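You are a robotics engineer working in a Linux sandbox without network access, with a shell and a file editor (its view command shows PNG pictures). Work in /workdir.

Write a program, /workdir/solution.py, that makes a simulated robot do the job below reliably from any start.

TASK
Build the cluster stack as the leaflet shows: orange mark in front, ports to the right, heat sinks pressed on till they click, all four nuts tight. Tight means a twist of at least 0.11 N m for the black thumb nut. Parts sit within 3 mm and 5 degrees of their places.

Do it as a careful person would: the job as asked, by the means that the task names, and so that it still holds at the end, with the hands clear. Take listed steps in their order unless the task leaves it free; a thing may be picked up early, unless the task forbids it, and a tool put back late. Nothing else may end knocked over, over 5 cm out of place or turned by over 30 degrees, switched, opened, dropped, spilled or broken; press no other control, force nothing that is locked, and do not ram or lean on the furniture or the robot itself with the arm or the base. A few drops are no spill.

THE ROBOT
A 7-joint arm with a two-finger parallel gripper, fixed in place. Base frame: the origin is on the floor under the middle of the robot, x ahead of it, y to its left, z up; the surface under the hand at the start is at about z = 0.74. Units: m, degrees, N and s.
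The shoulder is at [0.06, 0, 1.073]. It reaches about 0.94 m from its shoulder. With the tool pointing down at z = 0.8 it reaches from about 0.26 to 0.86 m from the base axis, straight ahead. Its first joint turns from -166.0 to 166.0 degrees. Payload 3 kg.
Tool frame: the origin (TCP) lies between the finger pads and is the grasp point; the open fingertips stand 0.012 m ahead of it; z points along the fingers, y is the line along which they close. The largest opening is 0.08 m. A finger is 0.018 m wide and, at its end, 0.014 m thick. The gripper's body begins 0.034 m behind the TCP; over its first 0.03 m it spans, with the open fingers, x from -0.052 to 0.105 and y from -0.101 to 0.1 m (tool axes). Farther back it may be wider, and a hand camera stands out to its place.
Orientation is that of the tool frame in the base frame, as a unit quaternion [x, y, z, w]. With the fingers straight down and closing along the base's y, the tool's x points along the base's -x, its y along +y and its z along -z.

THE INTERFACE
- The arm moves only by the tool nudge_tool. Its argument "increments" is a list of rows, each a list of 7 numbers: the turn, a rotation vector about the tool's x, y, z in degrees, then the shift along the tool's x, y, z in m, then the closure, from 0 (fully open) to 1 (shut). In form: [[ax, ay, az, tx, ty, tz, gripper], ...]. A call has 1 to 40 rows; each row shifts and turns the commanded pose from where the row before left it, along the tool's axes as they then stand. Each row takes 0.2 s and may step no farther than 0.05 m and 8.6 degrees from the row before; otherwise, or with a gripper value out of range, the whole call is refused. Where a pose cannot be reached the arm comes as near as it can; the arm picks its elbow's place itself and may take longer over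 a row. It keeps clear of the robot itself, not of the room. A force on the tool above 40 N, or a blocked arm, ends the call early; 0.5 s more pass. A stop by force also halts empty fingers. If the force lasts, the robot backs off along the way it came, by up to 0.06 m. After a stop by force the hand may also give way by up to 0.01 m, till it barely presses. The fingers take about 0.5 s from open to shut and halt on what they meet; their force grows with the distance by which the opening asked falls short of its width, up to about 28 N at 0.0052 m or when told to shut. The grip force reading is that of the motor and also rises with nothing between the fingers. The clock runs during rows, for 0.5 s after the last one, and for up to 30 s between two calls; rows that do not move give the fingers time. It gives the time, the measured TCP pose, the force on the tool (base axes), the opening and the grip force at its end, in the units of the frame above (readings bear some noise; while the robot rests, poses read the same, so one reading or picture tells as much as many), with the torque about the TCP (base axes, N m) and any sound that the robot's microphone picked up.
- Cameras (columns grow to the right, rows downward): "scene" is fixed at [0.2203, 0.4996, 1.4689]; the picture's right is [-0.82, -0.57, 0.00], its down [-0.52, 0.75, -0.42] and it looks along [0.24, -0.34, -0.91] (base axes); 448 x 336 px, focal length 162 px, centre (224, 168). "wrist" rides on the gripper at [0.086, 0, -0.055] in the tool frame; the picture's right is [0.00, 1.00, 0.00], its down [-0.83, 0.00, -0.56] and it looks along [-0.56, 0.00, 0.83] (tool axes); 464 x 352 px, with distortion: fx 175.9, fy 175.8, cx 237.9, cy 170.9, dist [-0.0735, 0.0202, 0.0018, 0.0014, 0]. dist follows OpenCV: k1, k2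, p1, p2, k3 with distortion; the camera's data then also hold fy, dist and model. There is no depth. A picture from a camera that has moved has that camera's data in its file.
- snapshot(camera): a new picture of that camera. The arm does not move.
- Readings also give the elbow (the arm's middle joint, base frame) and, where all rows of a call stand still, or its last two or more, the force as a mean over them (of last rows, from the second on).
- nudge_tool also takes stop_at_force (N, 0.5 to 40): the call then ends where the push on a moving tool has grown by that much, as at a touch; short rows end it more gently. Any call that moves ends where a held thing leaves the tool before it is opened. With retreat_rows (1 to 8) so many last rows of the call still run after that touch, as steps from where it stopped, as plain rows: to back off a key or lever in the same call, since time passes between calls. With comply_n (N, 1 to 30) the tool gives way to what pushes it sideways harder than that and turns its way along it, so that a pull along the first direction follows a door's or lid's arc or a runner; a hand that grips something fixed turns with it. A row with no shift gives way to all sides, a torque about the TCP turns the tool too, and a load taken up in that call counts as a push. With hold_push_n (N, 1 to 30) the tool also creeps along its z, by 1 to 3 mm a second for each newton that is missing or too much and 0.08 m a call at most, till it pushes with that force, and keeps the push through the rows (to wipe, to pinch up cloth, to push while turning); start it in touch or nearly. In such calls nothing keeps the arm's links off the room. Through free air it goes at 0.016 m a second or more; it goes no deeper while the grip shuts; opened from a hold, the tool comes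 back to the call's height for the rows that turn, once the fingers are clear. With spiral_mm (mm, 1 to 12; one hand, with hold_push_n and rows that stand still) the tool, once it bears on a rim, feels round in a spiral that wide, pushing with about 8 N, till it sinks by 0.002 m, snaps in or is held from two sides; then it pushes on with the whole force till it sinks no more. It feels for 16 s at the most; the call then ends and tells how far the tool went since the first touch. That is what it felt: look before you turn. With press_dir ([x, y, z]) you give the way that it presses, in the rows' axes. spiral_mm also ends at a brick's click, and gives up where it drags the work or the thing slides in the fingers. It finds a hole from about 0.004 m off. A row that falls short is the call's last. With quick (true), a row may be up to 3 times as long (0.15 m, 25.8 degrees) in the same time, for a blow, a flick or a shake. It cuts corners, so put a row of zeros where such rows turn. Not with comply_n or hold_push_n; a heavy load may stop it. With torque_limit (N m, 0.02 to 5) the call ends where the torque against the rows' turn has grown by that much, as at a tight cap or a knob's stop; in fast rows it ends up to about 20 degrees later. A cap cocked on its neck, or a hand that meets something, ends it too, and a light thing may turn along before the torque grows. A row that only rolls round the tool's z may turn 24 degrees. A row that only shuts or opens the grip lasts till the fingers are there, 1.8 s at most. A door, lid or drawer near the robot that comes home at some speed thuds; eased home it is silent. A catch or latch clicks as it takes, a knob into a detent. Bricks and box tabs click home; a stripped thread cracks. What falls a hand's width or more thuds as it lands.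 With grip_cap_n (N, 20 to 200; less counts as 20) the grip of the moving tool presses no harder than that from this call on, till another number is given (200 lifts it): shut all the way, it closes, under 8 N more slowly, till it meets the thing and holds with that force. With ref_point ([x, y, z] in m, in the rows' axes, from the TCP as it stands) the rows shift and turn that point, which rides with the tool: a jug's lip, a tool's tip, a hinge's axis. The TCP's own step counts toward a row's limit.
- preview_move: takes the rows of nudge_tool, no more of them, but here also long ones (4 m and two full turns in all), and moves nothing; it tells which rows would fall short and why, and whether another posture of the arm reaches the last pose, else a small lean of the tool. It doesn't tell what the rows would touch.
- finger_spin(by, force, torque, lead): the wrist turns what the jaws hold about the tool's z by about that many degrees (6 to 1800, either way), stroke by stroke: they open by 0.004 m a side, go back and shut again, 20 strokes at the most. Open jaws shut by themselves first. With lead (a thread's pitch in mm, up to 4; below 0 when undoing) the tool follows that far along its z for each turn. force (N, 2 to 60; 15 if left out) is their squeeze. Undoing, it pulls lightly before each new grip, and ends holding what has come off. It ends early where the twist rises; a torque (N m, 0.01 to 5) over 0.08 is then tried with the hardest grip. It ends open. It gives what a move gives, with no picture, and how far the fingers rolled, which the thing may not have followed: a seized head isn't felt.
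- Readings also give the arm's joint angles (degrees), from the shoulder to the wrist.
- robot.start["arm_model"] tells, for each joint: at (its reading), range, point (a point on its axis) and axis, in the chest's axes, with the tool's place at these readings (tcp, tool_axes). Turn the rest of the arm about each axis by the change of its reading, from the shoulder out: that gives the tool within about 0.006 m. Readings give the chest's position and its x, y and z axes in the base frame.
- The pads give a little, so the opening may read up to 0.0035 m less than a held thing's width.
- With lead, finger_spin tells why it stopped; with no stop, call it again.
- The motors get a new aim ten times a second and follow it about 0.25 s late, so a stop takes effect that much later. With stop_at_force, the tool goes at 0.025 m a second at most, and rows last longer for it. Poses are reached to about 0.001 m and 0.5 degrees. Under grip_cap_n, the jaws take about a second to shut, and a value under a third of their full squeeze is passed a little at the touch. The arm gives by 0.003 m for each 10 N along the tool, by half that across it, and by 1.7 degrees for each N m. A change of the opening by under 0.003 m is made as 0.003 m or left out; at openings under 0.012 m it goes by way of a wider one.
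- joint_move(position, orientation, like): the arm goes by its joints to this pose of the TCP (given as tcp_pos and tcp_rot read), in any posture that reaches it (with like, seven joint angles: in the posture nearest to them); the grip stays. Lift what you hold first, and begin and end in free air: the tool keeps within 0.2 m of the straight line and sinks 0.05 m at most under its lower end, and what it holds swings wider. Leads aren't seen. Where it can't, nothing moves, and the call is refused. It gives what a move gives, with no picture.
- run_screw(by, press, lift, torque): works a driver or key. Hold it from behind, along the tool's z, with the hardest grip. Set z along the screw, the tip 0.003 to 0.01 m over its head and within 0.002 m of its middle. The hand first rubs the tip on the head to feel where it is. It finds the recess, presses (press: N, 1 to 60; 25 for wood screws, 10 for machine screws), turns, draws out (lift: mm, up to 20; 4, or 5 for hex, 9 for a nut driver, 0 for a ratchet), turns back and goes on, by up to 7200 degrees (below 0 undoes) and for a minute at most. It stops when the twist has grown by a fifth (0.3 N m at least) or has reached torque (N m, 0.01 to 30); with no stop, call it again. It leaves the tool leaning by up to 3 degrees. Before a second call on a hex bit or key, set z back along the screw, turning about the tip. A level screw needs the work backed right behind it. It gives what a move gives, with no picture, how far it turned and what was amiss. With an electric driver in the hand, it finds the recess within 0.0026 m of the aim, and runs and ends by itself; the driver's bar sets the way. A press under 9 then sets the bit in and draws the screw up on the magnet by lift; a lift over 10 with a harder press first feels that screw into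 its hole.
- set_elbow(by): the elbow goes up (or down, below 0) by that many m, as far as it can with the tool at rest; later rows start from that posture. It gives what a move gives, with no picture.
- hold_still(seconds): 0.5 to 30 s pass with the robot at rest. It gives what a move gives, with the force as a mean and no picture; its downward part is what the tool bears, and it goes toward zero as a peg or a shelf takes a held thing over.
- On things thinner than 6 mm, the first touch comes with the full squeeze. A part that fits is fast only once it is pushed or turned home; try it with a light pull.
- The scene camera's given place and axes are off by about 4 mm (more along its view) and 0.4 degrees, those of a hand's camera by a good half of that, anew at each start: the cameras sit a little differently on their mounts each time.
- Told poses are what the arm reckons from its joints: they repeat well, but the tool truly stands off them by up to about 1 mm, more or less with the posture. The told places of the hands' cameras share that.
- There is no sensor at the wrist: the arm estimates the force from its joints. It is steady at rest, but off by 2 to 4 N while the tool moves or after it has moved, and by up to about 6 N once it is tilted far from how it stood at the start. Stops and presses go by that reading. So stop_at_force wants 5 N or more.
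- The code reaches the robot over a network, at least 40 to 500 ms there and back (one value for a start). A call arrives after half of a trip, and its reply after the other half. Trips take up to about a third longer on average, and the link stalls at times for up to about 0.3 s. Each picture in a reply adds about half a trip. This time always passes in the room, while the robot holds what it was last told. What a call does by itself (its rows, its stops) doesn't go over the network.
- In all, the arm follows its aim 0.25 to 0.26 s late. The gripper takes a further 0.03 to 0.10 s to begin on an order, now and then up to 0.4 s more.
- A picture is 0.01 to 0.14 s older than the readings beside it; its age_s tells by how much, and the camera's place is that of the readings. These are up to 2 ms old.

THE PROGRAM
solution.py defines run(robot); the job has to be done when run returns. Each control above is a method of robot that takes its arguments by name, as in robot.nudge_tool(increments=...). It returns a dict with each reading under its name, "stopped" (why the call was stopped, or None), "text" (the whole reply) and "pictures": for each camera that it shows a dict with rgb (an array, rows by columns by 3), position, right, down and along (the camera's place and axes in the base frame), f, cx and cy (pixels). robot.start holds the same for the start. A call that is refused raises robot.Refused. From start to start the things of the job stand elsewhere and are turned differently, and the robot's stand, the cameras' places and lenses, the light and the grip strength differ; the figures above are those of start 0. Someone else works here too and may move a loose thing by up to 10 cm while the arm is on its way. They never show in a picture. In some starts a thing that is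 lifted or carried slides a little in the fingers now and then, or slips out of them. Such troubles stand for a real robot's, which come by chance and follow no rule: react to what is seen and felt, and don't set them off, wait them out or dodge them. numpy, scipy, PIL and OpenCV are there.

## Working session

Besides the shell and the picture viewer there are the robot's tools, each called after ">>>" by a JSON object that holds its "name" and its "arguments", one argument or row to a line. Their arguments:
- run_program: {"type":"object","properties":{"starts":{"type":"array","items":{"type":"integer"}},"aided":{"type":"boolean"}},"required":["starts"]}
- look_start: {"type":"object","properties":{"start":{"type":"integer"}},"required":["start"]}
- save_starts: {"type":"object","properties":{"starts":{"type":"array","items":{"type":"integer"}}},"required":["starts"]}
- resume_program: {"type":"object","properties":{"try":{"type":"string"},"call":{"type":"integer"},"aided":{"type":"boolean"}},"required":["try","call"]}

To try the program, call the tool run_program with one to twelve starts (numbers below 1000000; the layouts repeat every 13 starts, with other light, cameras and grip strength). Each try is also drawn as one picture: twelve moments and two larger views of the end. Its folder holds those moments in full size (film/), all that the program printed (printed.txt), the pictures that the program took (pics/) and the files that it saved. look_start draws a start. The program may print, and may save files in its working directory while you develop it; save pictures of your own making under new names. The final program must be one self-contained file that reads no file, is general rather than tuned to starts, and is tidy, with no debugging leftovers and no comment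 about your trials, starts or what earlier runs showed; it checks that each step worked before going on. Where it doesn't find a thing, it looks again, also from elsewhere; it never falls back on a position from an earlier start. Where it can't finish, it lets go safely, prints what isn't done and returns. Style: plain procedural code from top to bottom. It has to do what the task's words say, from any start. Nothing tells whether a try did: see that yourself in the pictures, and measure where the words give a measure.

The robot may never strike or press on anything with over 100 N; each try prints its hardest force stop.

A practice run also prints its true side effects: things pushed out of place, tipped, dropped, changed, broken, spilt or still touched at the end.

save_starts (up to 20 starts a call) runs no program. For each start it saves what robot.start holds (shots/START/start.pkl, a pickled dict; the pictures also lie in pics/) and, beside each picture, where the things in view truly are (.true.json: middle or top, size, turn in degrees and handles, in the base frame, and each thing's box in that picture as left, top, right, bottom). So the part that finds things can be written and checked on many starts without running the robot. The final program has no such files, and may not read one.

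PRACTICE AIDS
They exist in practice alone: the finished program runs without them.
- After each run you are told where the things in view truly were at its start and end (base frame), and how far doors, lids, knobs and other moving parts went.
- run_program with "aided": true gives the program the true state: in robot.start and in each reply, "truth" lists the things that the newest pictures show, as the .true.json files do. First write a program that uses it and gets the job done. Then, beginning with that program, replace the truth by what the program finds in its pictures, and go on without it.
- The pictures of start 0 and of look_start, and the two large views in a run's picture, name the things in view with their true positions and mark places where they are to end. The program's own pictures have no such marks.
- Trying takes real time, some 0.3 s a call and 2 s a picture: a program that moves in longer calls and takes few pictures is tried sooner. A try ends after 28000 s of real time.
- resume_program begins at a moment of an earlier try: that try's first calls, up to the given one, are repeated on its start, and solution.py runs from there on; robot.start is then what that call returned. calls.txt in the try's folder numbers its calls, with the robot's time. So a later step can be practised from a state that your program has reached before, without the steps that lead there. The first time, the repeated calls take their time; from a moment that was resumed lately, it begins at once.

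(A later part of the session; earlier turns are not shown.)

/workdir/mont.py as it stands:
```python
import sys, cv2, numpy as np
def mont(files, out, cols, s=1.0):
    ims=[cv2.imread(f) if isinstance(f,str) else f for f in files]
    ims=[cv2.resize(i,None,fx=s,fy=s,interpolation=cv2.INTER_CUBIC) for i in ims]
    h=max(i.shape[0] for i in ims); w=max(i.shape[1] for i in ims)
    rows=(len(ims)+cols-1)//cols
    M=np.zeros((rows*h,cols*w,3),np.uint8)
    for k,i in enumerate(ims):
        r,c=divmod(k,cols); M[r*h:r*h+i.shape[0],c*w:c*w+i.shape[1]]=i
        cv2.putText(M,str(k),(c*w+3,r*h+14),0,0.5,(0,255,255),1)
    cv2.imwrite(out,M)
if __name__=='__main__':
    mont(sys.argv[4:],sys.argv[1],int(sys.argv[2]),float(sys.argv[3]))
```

View /workdir/v/a.png

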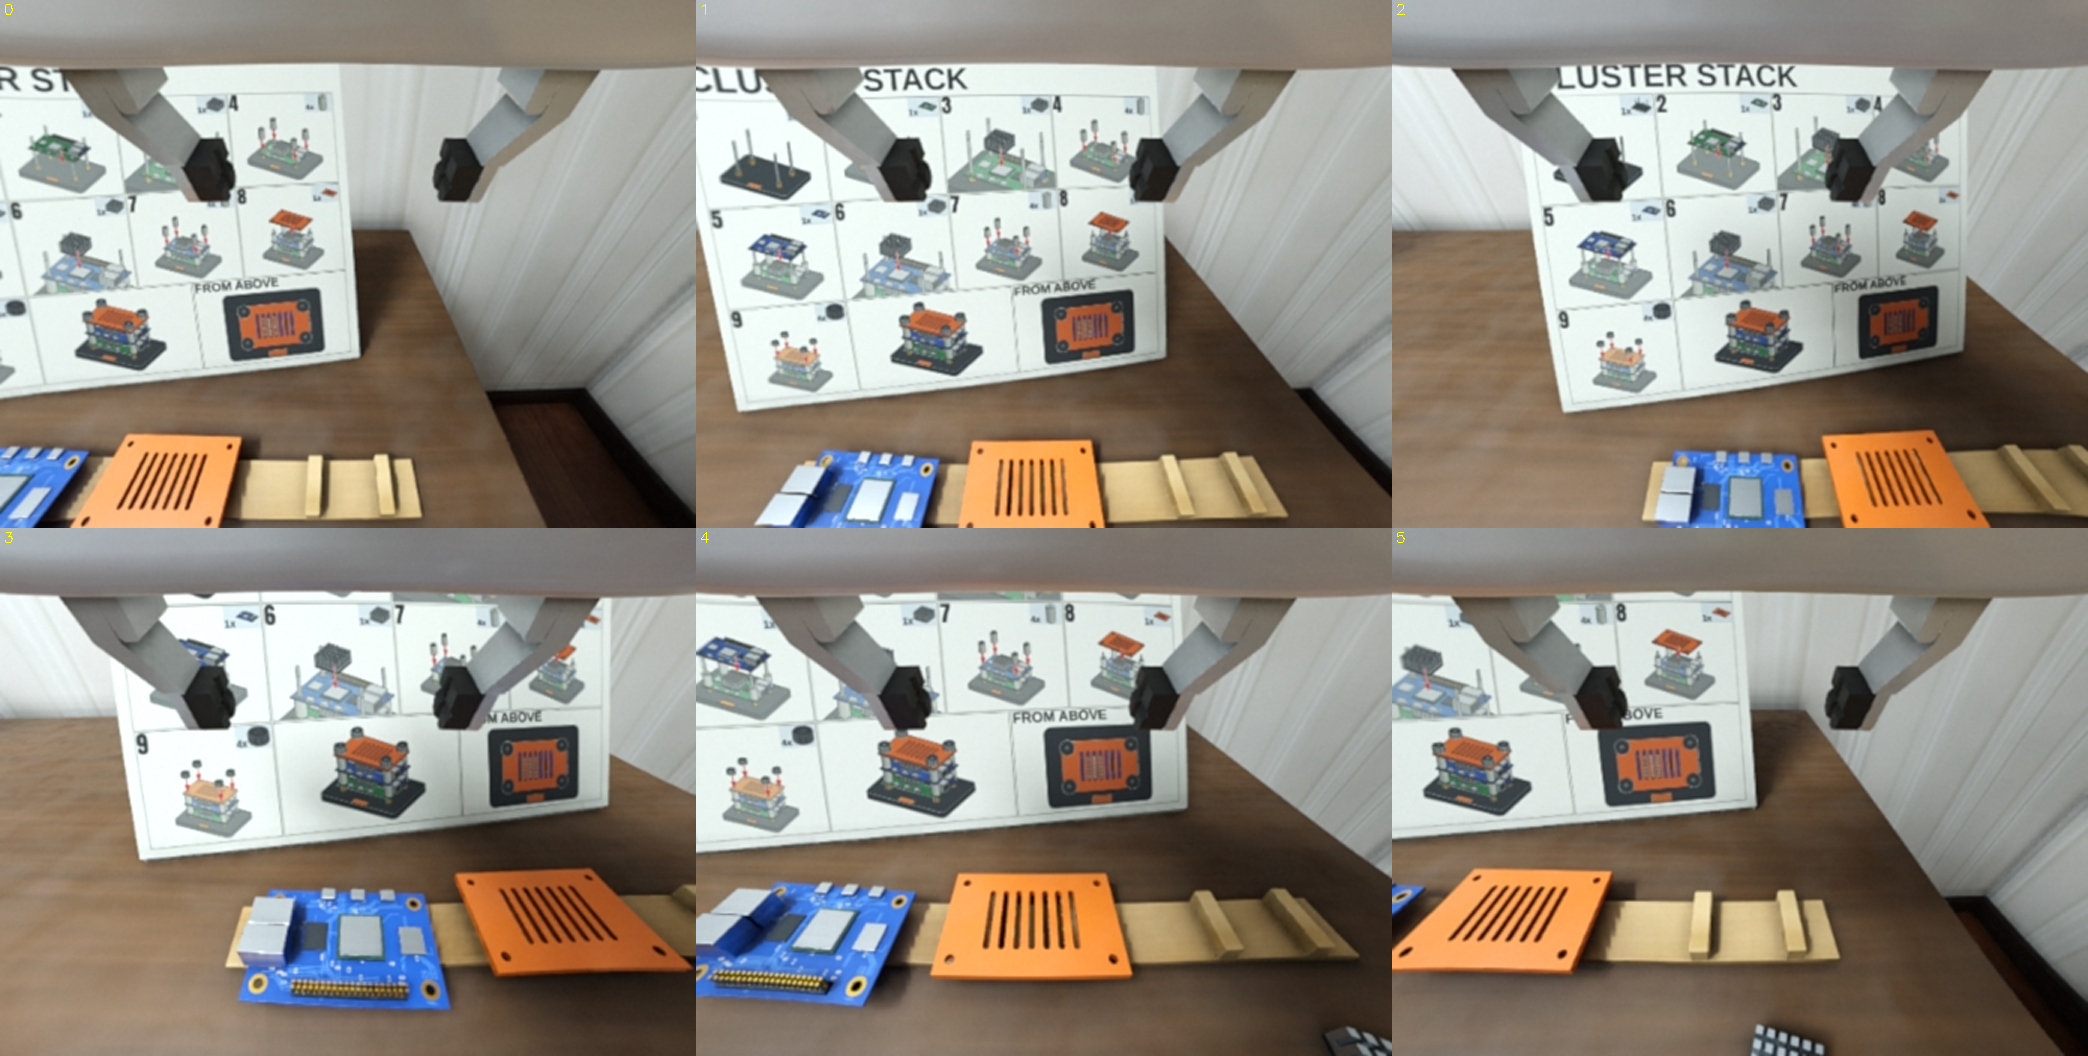

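View /workdir/v/b.png

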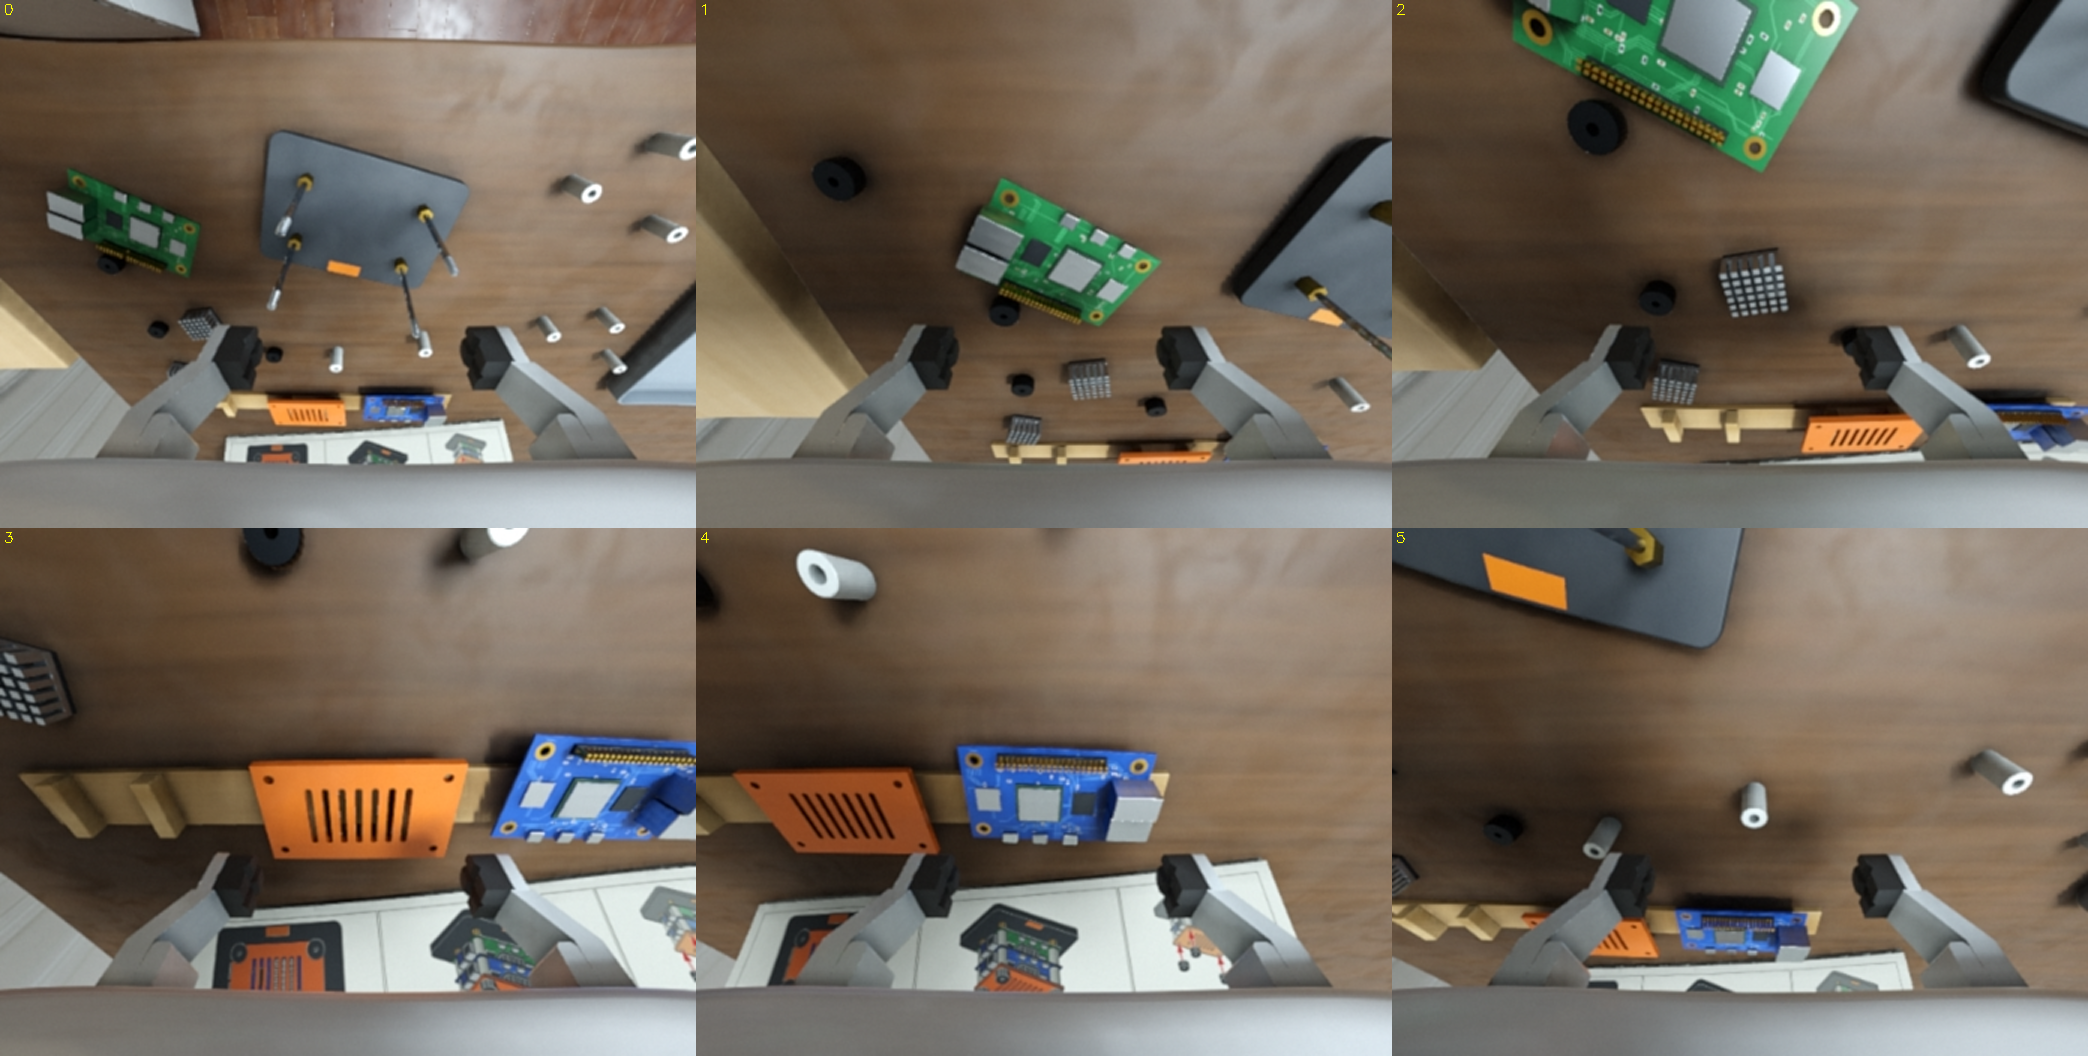

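View /workdir/runs/003_start0/film.png

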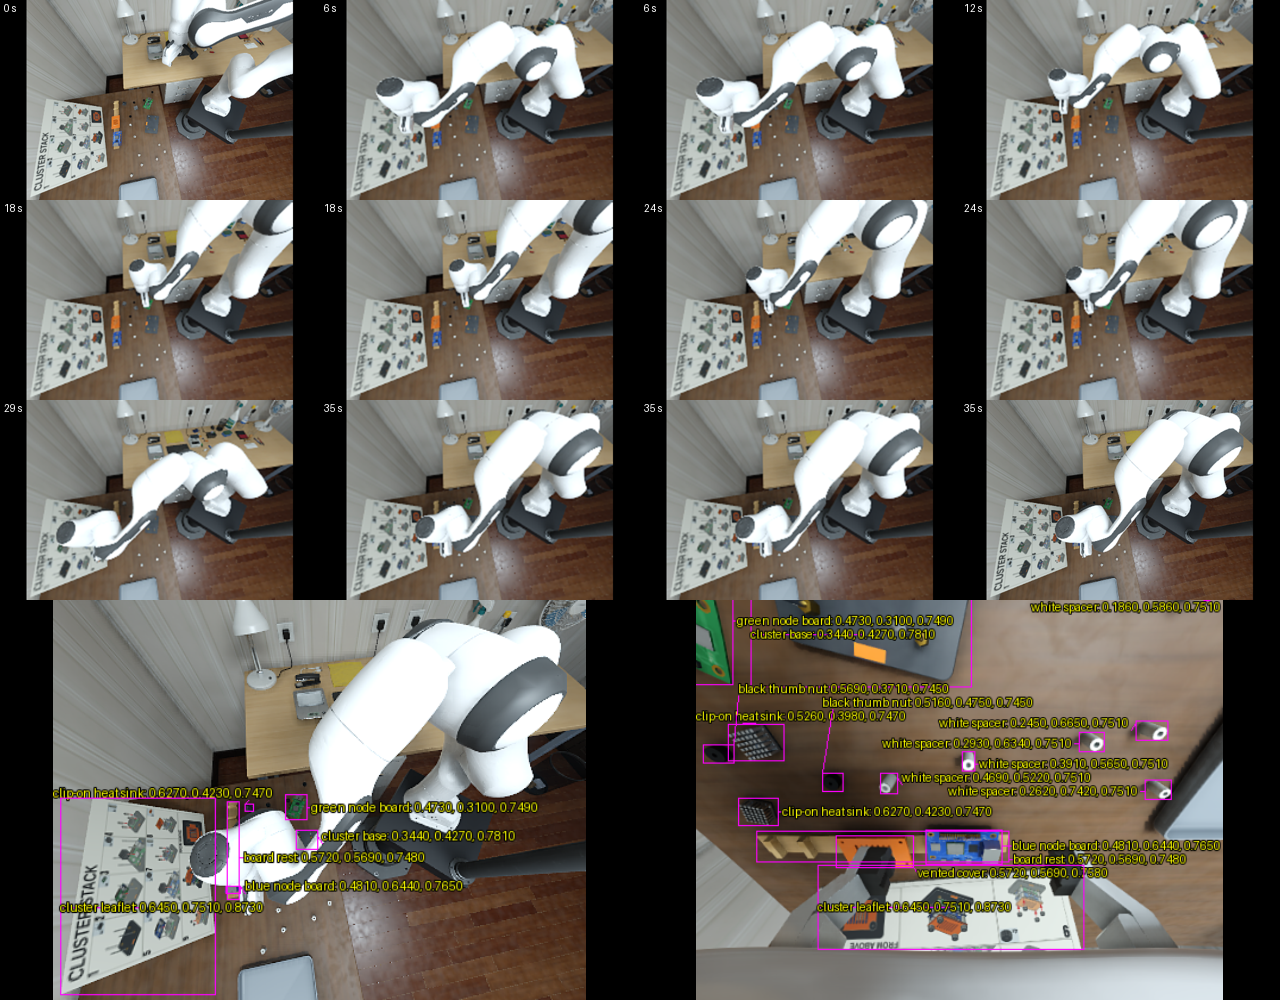

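```bash
cd /workdir
cat > solution.py <<'E'
import numpy as np, pickle, time
from scipy.spatial.transform import Rotation as Ro
S={}
np.set_printoptions(precision=2,suppress=True,linewidth=200)
def upd(r):
    S['r']=r; S['p']=np.array(r['tcp_pos']); S['R']=Ro.from_quat(r['tcp_rot']).as_matrix(); return r
def down(az,tilt=0):
    R=Ro.from_euler('z',az,degrees=True).as_matrix()@np.diag([-1.,1,-1])
    return R@Ro.from_euler('y',-tilt,degrees=True).as_matrix()
def go(robot,p,R,g=0,extra=0,**kw):
    p0,R0=S['cp'],S['cR']; p=np.array(p,float)
    rv=Ro.from_matrix(R0.T@R).as_rotvec()
    n=int(max(1,np.ceil(np.linalg.norm(p-p0)/0.04),np.ceil(np.degrees(np.linalg.norm(rv))/8)))
    rows=[];Rk=R0
    for k in range(n):
        rows.append(list(np.degrees(rv/n))+list(Rk.T@(p-p0)/n)+[g]); Rk=Rk@Ro.from_rotvec(rv/n).as_matrix()
    rows+=[[0]*6+[g]]*extra
    r=upd(robot.nudge_tool(increments=rows,**kw))
    S['cp'],S['cR']=p,R
    print('go',np.round(p*1000,1),'err',np.round((S['p']-p)*1000,1),np.round(np.degrees(Ro.from_matrix(R.T@S['R']).as_rotvec()),2),r['stopped'],r['ft_force'],r['t'])
    return r
def run(robot):
    upd(robot.start); S['cp'],S['cR']=S['p'],S['R']
    pics=[]
    def snap():
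        t=time.time()
        r=robot.snapshot(camera='wrist'); w=r['pictures']['wrist']; w['tcp']=S['r']; w['truth']=r['truth']; pics.append(w)
        C=np.c_[w['right'],w['down'],w['along']]
        print('     cam in tool',1000*S['cR'].T@(w['position']-S['cp']),1000*S['cR'].T@(w['position']-S['p']),(S['cR'].T@C)[:,2]*1000, round(time.time()-t,2))
    b=np.array([0.344,0.427,0.87])
    go(robot,b+[0,0,.05],down(45)); snap()
    go(robot,b,down(45)); snap()
    for k in range(3):
        go(robot,b,down(45)); snap()
    r=upd(robot.hold_still(seconds=1)); print(r['text']); snap()
    for k in range(1,6):
        go(robot,b+[0.0003*k,0,0],down(45)); snap()
    for k in range(1,6):
        go(robot,b+[0,0.002*k,0],down(45),extra=2); snap()
    for k in range(1,6):
        go(robot,b+[0,0,0.02*(k%2)],down(45)); snap()
    for az in(45,90,135,45,0,-45,45):
        go(robot,b,down(az)); snap()
    print(robot.preview_move(increments=[[0,0,0,-0.5,0,0,0]]))
    pickle.dump(pics,open('pics.pkl','wb'))
E
```

```text
(no output)
```

>>> {"name": "run_program", "arguments": {
  "starts": [13],
  "aided": true
}}

```text
start 13: the program ran to its end; ended at 37 s after 57 calls; force stops 0; side effects: none; picture: runs/004_start13/film.png
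truly, at the start (base frame, m): cluster base middle [0.344, 0.427, 0.781], turned 120.0 degrees; green node board middle [0.473, 0.31, 0.749], turned -74.0 degrees; white spacer middle [0.293, 0.634, 0.751], turned 78.0 degrees; white spacer middle [0.168, 0.523, 0.751], turned 51.0 degrees; white spacer middle [0.391, 0.565, 0.751], turned 43.0 degrees; white spacer middle [0.262, 0.742, 0.751], turned -74.0 degrees; blue node board middle [0.481, 0.644, 0.765], turned 133.0 degrees; white spacer middle [0.22, 0.511, 0.751], turned -76.0 degrees; white spacer middle [0.186, 0.586, 0.751], turned 39.0 degrees; white spacer middle [0.245, 0.665, 0.751], turned -21.0 degrees; white spacer middle [0.469, 0.522, 0.751], turned -88.0 degrees; vented cover middle [0.572, 0.569, 0.758], turned -45.0 degrees; clip-on heat sink middle [0.526, 0.398, 0.747], turned -125.0 degrees; clip-on heat sink middle [0.627, 0.423, 0.747], turned 119.0 degrees; black thumb nut middle [0.516, 0.475, 0.745], turned 66.0 degrees; black thumb nut middle [0.569, 0.371, 0.745], turned -71.0 degrees
truly, at the end (base frame, m): cluster base middle [0.344, 0.427, 0.781], turned 120.0 degrees; green node board middle [0.473, 0.31, 0.749], turned -74.0 degrees; white spacer middle [0.293, 0.634, 0.751], turned 78.0 degrees; white spacer middle [0.168, 0.523, 0.751], turned 51.0 degrees; white spacer middle [0.391, 0.565, 0.751], turned 43.0 degrees; white spacer middle [0.262, 0.742, 0.751], turned -74.0 degrees; blue node board middle [0.481, 0.644, 0.765], turned 133.0 degrees; white spacer middle [0.22, 0.511, 0.751], turned -76.0 degrees; white spacer middle [0.186, 0.586, 0.751], turned 39.0 degrees; white spacer middle [0.245, 0.665, 0.751], turned -21.0 degrees; white spacer middle [0.469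, 0.522, 0.751], turned -88.0 degrees; vented cover middle [0.572, 0.569, 0.758], turned -45.0 degrees; clip-on heat sink middle [0.526, 0.398, 0.747], turned -125.0 degrees; clip-on heat sink middle [0.627, 0.423, 0.747], turned 119.0 degrees; black thumb nut middle [0.516, 0.475, 0.745], turned 66.0 degrees; black thumb nut middle [0.569, 0.371, 0.745], turned -71.0 degrees
 here)', 'would fall short': 'row 1 (row 1: the arm is stretched; short by 0.202 m and 0.0 degrees; no clear posture reaches the last pose from here)', 'truth': [{'name': 'cluster base', 'centre': [0.344, 0.427, 0.781], 'size': [0.13, 0.092, 0.082], 'yaw': 120.0, 'tilt': 0, 'foot_top_z': [0.74, 0.822]}, {'name': 'green node board', 'centre': [0.473, 0.31, 0.749], 'size': [0.094, 0.058, 0.017], 'yaw': -74.0, 'tilt': 0, 'foot_top_z': [0.74, 0.757]}, {'name': 'white spacer', 'centre': [0.293, 0.634, 0.751], 'size': [0.012, 0.012, 0.022], 'yaw': 78.0, 'tilt': 0, 'foot_top_z': [0.74, 0.762]}, {'name': 'white spacer', 'centre': [0.168, 0.523, 0.751], 'size': [0.012, 0.012, 0.022], 'yaw': 51.0, 'tilt': 0, 'foot_top_z': [0.74, 0.762]}, {'name': 'white spacer', 'centre': [0.391, 0.565, 0.751], 'size': [0.012, 0.012, 0.022], 'yaw': 43.0, 'tilt': 0, 'foot_top_z': [0.74, 0.762]}, {'name': 'white spacer', 'centre': [0.262, 0.742, 0.751], 'size': [0.012, 0.012, 0.022], 'yaw': -74.0, 'tilt': 0, 'foot_top_z': [0.74, 0.762]}, {'name': 'blue node board', 'centre': [0.481, 0.644, 0.765], 'size': [0.094, 0.058, 0.017], 'yaw': 133.0, 'tilt': 0, 'foot_top_z': [0.756, 0.773]}, {'name': 'white spacer', 'centre': [0.22, 0.511, 0.751], 'size': [0.012, 0.012, 0.022], 'yaw': -76.0, 'tilt': 0, 'foot_top_z': [0.74, 0.762]}, {'name': 'white spacer', 'centre': [0.186, 0.586, 0.751], 'size': [0.012, 0.012, 0.022], 'yaw': 39.0, 'tilt':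 0, 'foot_top_z': [0.74, 0.762]}, {'name': 'white spacer', 'centre': [0.245, 0.665, 0.751], 'size': [0.012, 0.012, 0.022], 'yaw': -21.0, 'tilt': 0, 'foot_top_z': [0.74, 0.762]}, {'name': 'white spacer', 'centre': [0.469, 0.522, 0.751], 'size': [0.012, 0.012, 0.022], 'yaw': -88.0, 'tilt': 0, 'foot_top_z': [0.74, 0.762]}, {'name': 'vented cover', 'centre': [0.572, 0.569, 0.758], 'size': [0.092, 0.058, 0.004], 'yaw': -45.0, 'tilt': 0, 'foot_top_z': [0.756, 0.76]}, {'name': 'clip-on heat sink', 'centre': [0.526, 0.398, 0.747], 'size': [0.027, 0.027, 0.015], 'yaw': -125.0, 'tilt': 0, 'foot_top_z': [0.74, 0.755]}, {'name': 'clip-on heat sink', 'centre': [0.627, 0.423, 0.747], 'size': [0.027, 0.027, 0.015], 'yaw': 119.0, 'tilt': 0, 'foot_top_z': [0.74, 0.755]}, {'name': 'black thumb nut', 'centre': [0.516, 0.475, 0.745], 'size': [0.018, 0.018, 0.011], 'yaw': 66.0, 'tilt': 0, 'foot_top_z': [0.74, 0.751]}, {'name': 'black thumb nut', 'centre': [0.569, 0.371, 0.745], 'size': [0.018, 0.018, 0.011], 'yaw': -71.0, 'tilt': 0, 'foot_top_z': [0.74, 0.751]}], 'pictures': {}}
```

```bash
cd /workdir; cat runs/004*/printed.txt | cut -c1-900
```

```text
go [344. 427. 920.] err [ 0.6 -0.7  0. ] [-0.11 -0.04 -0.03] None [0.5, 1.4, -2.2] 1.8
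     cam in tool [ 85.49  -1.48 -54.1 ] [ 85.42  -0.57 -54.1 ] [-564.55    0.42  825.4 ] 0.38
go [344. 427. 870.] err [0.4 0.4 0.1] [-0.17 -0.19  0.23] None [-0.2, 0.9, -0.4] 2.8
     cam in tool [ 84.99   0.   -54.1 ] [ 85.56   0.   -54.  ] [-565.4    -2.12  824.8 ] 0.31
go [344. 427. 870.] err [0.1 0.3 0. ] [-0.17 -0.19  0.23] None [0.1, 0.7, -0.3] 3.7
     cam in tool [ 85.21   0.07 -54.2 ] [ 85.49  -0.07 -54.2 ] [-565.83   -1.84  824.5 ] 0.29
go [344. 427. 870.] err [0.1 0.3 0. ] [-0.17 -0.19  0.23] None [0.1, 0.6, -0.2] 4.6
     cam in tool [ 85.21   0.07 -54.2 ] [ 85.49  -0.07 -54.2 ] [-565.76   -1.91  824.5 ] 0.28
go [344. 427. 870.] err [0.1 0.3 0. ] [-0.17 -0.19  0.23] None [-0.1, 0.5, -0.4] 5.5
     cam in tool [ 85.21   0.07 -54.1 ] [ 85.49  -0.07 -54.1 ] [-565.76   -1.91  824.6 ] 0.31
t: 7.1
tcp_pos: [0.3441, 0.4273, 0.87]
tcp_rot: [-0.381, 0.925, 0.002, 0.001]
ft_force: [-0.1, 0.7, -0.4]
mean force: [-0.06, 0.63, -0.28]
ft_torque: [-0.21, 0.07, 0.18]
width: 0.0799
grip_force: 0.1
joint angles: [63.1, 13.5, -6.5, 135.1, 2.9, 31.3, 9.4]
elbow: [0.1379, 0.133, 1.361]
chest position: [-0.0, 0.0001, 1.0729]
chest axes: [[1.0, 0.0, 0.0], [0.0, 1.0, 0.0], [0.0, 0.0, 1.0]]
     cam in tool [ 85.21   0.07 -54.2 ] [ 85.49  -0.07 -54.2 ] [-565.76   -1.91  824.6 ] 0.38
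go [344.3 427.  870. ] err [-0.2  0.3  0. ] [-0.17 -0.19  0.23] None [-0.1, 0.6, -0.5] 8.2
     cam in tool [ 85.42   0.28 -54.2 ] [ 85.49  -0.07 -54.2 ] [-565.76   -1.91  824.5 ] 0.31
go [344.6 427.  870. ] err [-0.5  0.3  0. ] [-0.17 -0.19  0.23] None [0.1, 0.6, -0.4] 9.1
     cam in tool [ 85.56   0.57 -54.2 ] [ 85.42   0.   -54.2 ] [-565.76   -1.91  824.5 ] 0.29
go [344.9 427.  870. ] err [-0.8  0.3  0. ] [-0.17 -0.19  0.23] None [0.0, 0.8, -0.1] 10.0
     cam in tool [ 85.84   0.71 -54.2 ] [ 85.49  -0.07 -54.2 ] [-565.76   -1.91  824.5 ] 0.28
go [345.2 427.  870. ] err [-0.2 -0.3  0. ] [-0.17 -0.19  0.23] None [-0.1, 1.1, -0.4] 10.8
     cam in tool [ 85.77  -0.07 -54.2 ] [ 85.42  -0.   -54.2 ] [-565.76   -1.91  824.6 ] 0.32
go [345.5 427.  870. ] err [-0.6 -0.3  0. ] [-0.17 -0.19  0.23] None [0.1, 0.9, -0.4] 11.7
     cam in tool [ 85.98   0.14 -54.2 ] [ 85.35  -0.07 -54.2 ] [-565.76   -1.91  824.6 ] 0.27
go [344. 429. 870.] err [-0.2  0.2  0.3] [-0.17 -0.19  0.23] None [-0.5, 0.2, -1.3] 13.0
     cam in tool [ 85.42   0.28 -54.5 ] [ 85.42   0.   -54.2 ] [-565.76   -2.19  824.6 ] 0.29
go [344. 431. 870.] err [-0.1  0.2  0.3] [-0.17 -0.19  0.23] None [-0.7, 0.1, -1.4] 14.3
     cam in tool [ 85.49   0.21 -54.4 ] [ 85.56  -0.   -54.1 ] [-565.9    -1.91  824.5 ] 0.29
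go [344. 433. 870.] err [-0.4  0.3  0.3] [-0.17 -0.19  0.23] None [-0.5, -0.8, -2.1] 15.5
     cam in tool [ 85.56   0.42 -54.4 ] [ 85.49  -0.07 -54.1 ] [-566.18   -2.76  824.3 ] 0.28
go [344. 435. 870.] err [0.  0.7 0.4] [-0.17 -0.19  0.23] None [-1.3, 0.1, -3.1] 16.8
     cam in tool [ 85.14   0.57 -54.4 ] [ 85.63   0.07 -54.  ] [-566.18   -1.91  824.4 ] 0.34
go [344. 437. 870.] err [-0.5  0.1  0.3] [-0.17 -0.19  0.23] None [-1.0, 0.5, -3.0] 18.1
     cam in tool [ 85.98   0.57 -54.4 ] [ 85.7    0.14 -54.1 ] [-565.76   -2.19  824.6 ] 0.28
go [344. 427. 890.] err [-0.3 -0.3  0.2] [-0.12 -0.3   0.08] None [-0.5, 1.7, -1.2] 19.0
     cam in tool [ 85.91   0.07 -54.5 ] [ 85.49   0.07 -54.3 ] [-566.68   -2.12  823.9 ] 0.27
go [344. 427. 870.] err [-0.3  0.1  0.5] [-0.17 -0.19  0.18] None [-0.2, 1.0, -0.8] 19.8
     cam in tool [ 85.91   0.49 -54.3 ] [ 85.77   0.21 -53.8 ] [-565.69   -2.12  824.6 ] 0.27
go [344. 427. 890.] err [-0.4 -0.2  0.1] [-0.02 -0.26  0.08] None [-0.5, 0.8, -1.9] 20.7
     cam in tool [ 86.2    0.35 -54.3 ] [ 85.77   0.21 -54.2 ] [-566.75   -1.91  823.9 ] 0.27
go [344. 427. 870.] err [-0.5  0.1  0.4] [-0.17 -0.19  0.23] None [0.8, -0.4, -0.7] 21.6
     cam in tool [ 85.98   0.42 -54.5 ] [ 85.7   0.  -54.1] [-565.54   -2.4   824.7 ] 0.28
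go [344. 427. 890.] err [-0.6 -0.1 -0.1] [-0.02 -0.26  0.08] None [0.3, -0.4, -2.5] 22.5
     cam in tool [ 86.05   0.35 -54.  ] [ 85.56   0.   -54.1 ] [-566.39   -2.26  824.1 ] 0.29
go [344. 427. 870.] err [ 0.2 -0.4  0.7] [-0.17 -0.19  0.23] None [0.6, 1.7, -1.6] 23.3
     cam in tool [ 85.7   -0.28 -54.4 ] [ 85.56   0.14 -53.7 ] [-565.61   -1.63  824.7 ] 0.26
go [344. 427. 870.] err [-0.3 -0.3  0.4] [-0.   -0.16 -0.16] None [0.2, 0.6, -1.4] 25.2
     cam in tool [ 85.7  -0.1 -54.3] [ 85.4  -0.4 -53.9] [-563.5   -1.6  826. ] 0.51
go [344. 427. 870.] err [-0.6  0.1  0.5] [ 0.11 -0.04 -0.08] None [-0.6, 1.9, -1.7] 27.1
     cam in tool [ 85.49   0.21 -54.9 ] [ 85.98  -0.14 -54.4 ] [-560.24   -1.48  828.3 ] 0.48
go [344. 427. 870.] err [-0.6  0.1  0.8] [-0.17 -0.19  0.08] None [0.2, -0.3, -0.9] 30.2
     cam in tool [ 85.84   0.   -54.8 ] [ 85.49  -0.49 -54.  ] [-566.25   -0.14  824.2 ] 0.38
go [344. 427. 870.] err [-0.4  0.   0.4] [-0.11 -0.23  0.23] None [-0.5, 0.7, 0.1] 32.0
     cam in tool [ 85.8   0.1 -54.1] [ 85.4   0.1 -53.7] [-567.3   -0.6  823.4] 0.33
go [344. 427. 870.] err [-0.1  0.   0. ] [-0.09 -0.21  0.28] None [0.7, 0.3, -1.6] 33.9
     cam in tool [ 85.7    0.42 -54.2 ] [ 85.63   0.49 -54.2 ] [-565.97    0.28  824.4 ] 0.36
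go [344. 427. 870.] err [0.3 0.1 0.2] [-0.02 -0.26 -0.03] None [-0.7, -0.8, -1.6] 37.0
     cam in tool [ 85.21  -0.35 -54.4 ] [ 85.49  -0.21 -54.2 ] [-566.25   -1.27  824.3 ] 0.38
{'stopped': None, 'text': 'would fall short: row 1 (row 1: the arm is stretched; short by 0.202 m and 0.0 degrees; no clear posture reaches the last pose from here)', 'would fall short': 'row 1 (row 1: the arm is stretched; short by 0.202 m and 0.0 degrees; no clear posture reaches the last pose from here)', 'truth': [{'name': 'cluster base', 'centre': [0.344, 0.427, 0.781], 'size': [0.13, 0.092, 0.082], 'yaw': 120.0, 'tilt': 0, 'foot_top_z': [0.74, 0.822]}, {'name': 'green node board', 'centre': [0.473, 0.31, 0.749], 'size': [0.094, 0.058, 0.017], 'yaw': -74.0, 'tilt': 0, 'foot_top_z': [0.74, 0.757]}, {'name': 'white spacer', 'centre': [0.293, 0.634, 0.751], 'size': [0.012, 0.012, 0.022], 'yaw': 78.0, 'tilt': 0, 'foot_top_z': [0.74, 0.762]}, {'name': 'white spacer', 'centre': [0.168, 0.523, 0.751], 'size': [0.012, 0.012, 0.022], 'yaw': 51.0, 'tilt': 0, 'foot_top_z': [0.74, 0.762]}, {'na
```

```bash
cd /workdir; cat > explib.py <<'E'
import numpy as np, pickle, time
from scipy.spatial.transform import Rotation as Ro
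S={}
np.set_printoptions(precision=2,suppress=True,linewidth=200)
def upd(r):
    S['r']=r; S['p']=np.array(r['tcp_pos']); S['R']=Ro.from_quat(r['tcp_rot']).as_matrix(); return r
def init(robot):
    upd(robot.start); S['cp'],S['cR']=S['p'],S['R']; S['pics']=[]; S['robot']=robot; S['g']=0
def down(az,tilt=0,roll=0):
    R=Ro.from_euler('z',az,degrees=True).as_matrix()@np.diag([-1.,1,-1])
    return R@Ro.from_euler('y',-tilt,degrees=True).as_matrix()@Ro.from_euler('x',roll,degrees=True).as_matrix()
def go(p,R=None,g=None,extra=0,step=0.04,quiet=False,**kw):
    p0,R0=S['cp'],S['cR']; p=np.array(p,float)
    if R is None: R=R0
    if g is None: g=S['g']
    S['g']=g
    rv=Ro.from_matrix(R0.T@R).as_rotvec()
    n=int(max(1,np.ceil(np.linalg.norm(p-p0)/step),np.ceil(np.degrees(np.linalg.norm(rv))/8)))
    rows=[];Rk=R0
    for k in range(n):
        rows.append(list(np.degrees(rv/n))+list(Rk.T@(p-p0)/n)+[g]); Rk=Rk@Ro.from_rotvec(rv/n).as_matrix()
    rows+=[[0]*6+[g]]*extra
    r=upd(S['robot'].nudge_tool(increments=rows,**kw))
    S['cp'],S['cR']=p,R
    if r['stopped']: S['cp'],S['cR']=S['p'],S['R']
    if not quiet or r['stopped']: print('go',np.round(p*1000,1),'err',np.round((S['p']-p)*1000,1),np.round(np.degrees(Ro.from_matrix(R.T@S['R']).as_rotvec()),2),r['stopped'],r['ft_force'],r['width'],r['t'],r.get('sound',''))
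    return r
def snap(tag=''):
    r=S['robot'].snapshot(camera='wrist'); w=r['pictures']['wrist']; w['tcp']={k:v for k,v in S['r'].items() if k not in('truth','pictures')}; w['truth']=r.get('truth'); w['tag']=tag; w['cmd']=(S['cp'],S['cR']); S['pics'].append(w); return w
def save(): pickle.dump(S['pics'],open('pics.pkl','wb'))
CAM=np.array([0.0857,0,-0.0543]); ALONG=np.array([-0.5625,0,0.8268])
def aim(target,R,d): return np.array(target)-R@(CAM+d*ALONG)
def truth(name,r=None): return [t for t in (r or S['r'])['truth'] if t['name']==name]
E
cat > body.py <<'E'
def run(robot):
    init(robot)
    b=np.array([0.369,0.493,0.78]); g=np.array([0.552,0.361,0.745]); bl=np.array([0.238,0.57,0.745]); hs=np.array([0.534,0.482,0.748]); nut=np.array([0.417,0.355,0.745]); sp=np.array([0.343,0.664,0.751])
    go(b+[0,0,0.2],down(55),quiet=True)
    for az in(55,100,145,100,55,10,-35,10):
        for t,d in((0,0.16),(-30,0.17)):
            R=down(az,t); go(aim(b,R,d),R,quiet=True); snap('base')
    # side view of the rods
    R=down(55,35); go(b+[-0.03,-0.04,0.15],R,quiet=True); go(aim(b+[0,0,.02],R,0.15),R,quiet=True); snap('side')
    R=down(55,0); go(b+[0,0,0.15],R,quiet=True)
    for az in(47,137,47,-43):
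        R=down(az); go(b+[0,0,0.15],R,quiet=True); go(np.r_[b[:2],0.845]-R@[0.07,0,0],R,quiet=True); snap('top'); go(b+[0,0,0.15],R,quiet=True)
    for name,c in(('green',g),('blue',bl),('hs',hs),('nut',nut),('sp',sp)):
        a0=np.degrees(np.arctan2(c[1],c[0]-0.06))
        for az,t,off in((0,0,0.0),(0,0,0.06),(70,0,0.04),(-70,0,0.04),(0,-25,0.04)):
            R=down(a0+az,t)
            go(np.r_[S['cp'][:2],0.88],quiet=True)
            p=np.r_[c[:2],0.785]-R@[off,0,0]*[1,1,0]
            if np.linalg.norm(p[:2]-b[:2])<0.17: p[2]=0.84
            go(np.r_[p[:2],0.88],R,quiet=True); go(p,R,quiet=True); snap(name)
    go(np.r_[S['cp'][:2],0.88],quiet=True)
    go([0.4,0.6,0.95],down(55,35),quiet=True)
    for gr in(0,0.25,0.5,0.75,0.85,1):
        go(S['cp'],g=gr); snap('fing')
    save()
E
cat explib.py body.py > solution.py
```

```text
(no output)
```

>>> {"name": "run_program", "arguments": {
  "starts": [2],
  "aided": true
}}

```text
start 2: the program ran to its end; ended at 243 s after 167 calls; force stops 0; side effects: none; picture: runs/005_start2/film.png
truly, at the start (base frame, m): cluster base middle [0.369, 0.493, 0.781], turned -133.0 degrees; green node board middle [0.552, 0.361, 0.749], turned 76.0 degrees; white spacer middle [0.217, 0.724, 0.751], turned 63.0 degrees; white spacer middle [0.145, 0.669, 0.751], turned -139.0 degrees; white spacer middle [0.343, 0.664, 0.751], turned 111.0 degrees; white spacer middle [0.602, 0.5, 0.751], turned -52.0 degrees; blue node board middle [0.238, 0.57, 0.749], turned 114.0 degrees; white spacer middle [0.373, 0.698, 0.751], turned -64.0 degrees; white spacer middle [0.503, 0.511, 0.751], turned -157.0 degrees; white spacer middle [0.477, 0.464, 0.751], turned -100.0 degrees; white spacer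 middle [0.469, 0.601, 0.751], turned -9.0 degrees; vented cover middle [0.505, 0.663, 0.758], turned -44.0 degrees; clip-on heat sink middle [0.534, 0.482, 0.747], turned -57.0 degrees; clip-on heat sink middle [0.646, 0.459, 0.747], turned -75.0 degrees; black thumb nut middle [0.429, 0.57, 0.745], turned -23.0 degrees; black thumb nut middle [0.417, 0.355, 0.745], turned -25.0 degrees
truly, at the end (base frame, m): cluster base middle [0.369, 0.493, 0.781], turned -133.0 degrees; green node board middle [0.552, 0.361, 0.749], turned 76.0 degrees; white spacer middle [0.343, 0.664, 0.751], turned 111.0 degrees; white spacer middle [0.602, 0.5, 0.751], turned -52.0 degrees; blue node board middle [0.25, 0.644, 0.749], turned 111.0 degrees; white spacer middle [0.373, 0.698, 0.751], turned -64.0 degrees; white spacer middle [0.503, 0.511, 0.751], turned -157.0 degrees; white spacer middle [0.477, 0.464, 0.751], turned -100.0 degrees; white spacer middle [0.469, 0.601, 0.751], turned -9.0 degrees; vented cover middle [0.505, 0.663, 0.758], turned -44.0 degrees; clip-on heat sink middle [0.534, 0.482, 0.747], turned -57.0 degrees; clip-on heat sink middle [0.646, 0.459, 0.747], turned -75.0 degrees; black thumb nut middle [0.429, 0.57, 0.745], turned -23.0 degrees; black thumb nut middle [0.63, 0.366, 0.745], turned -67.0 degrees; board rest middle [0.505, 0.663, 0.748], turned -44.0 degrees; cluster leaflet middle [0.561, 0.818, 0.873], turned -45.0 degrees
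go [400. 600. 950.] err [-65.2 -32.7  72.1] [18.34 -9.78 19.17] None [-0.4, 2.4, -1.0] 0.0801 233.5 
go [400. 600. 950.] err [-65.2 -32.7  72.1] [18.34 -9.78 19.17] None [-0.4, 2.4, -1.1] 0.0601 235.3 
go [400. 600. 950.] err [-65.2 -32.7  72.1] [18.34 -9.78 19.17] None [-0.4, 2.4, -1.1] 0.04 237.1 
go [400. 600. 950.] err [-65.2 -32.7  72.1] [18.34 -9.78 19.17] None [-0.4, 2.4, -1.0] 0.02 238.8 
go [400. 600. 950.] err [-65.2 -32.7  72.1] [18.34 -9.78 19.17] None [-0.4, 2.3, -1.0] 0.012 240.6 
go [400. 600. 950.] err [-65.2 -32.7  72.1] [18.34 -9.78 19.17] None [-0.4, 2.3, -1.1] 0.0 242.3
```

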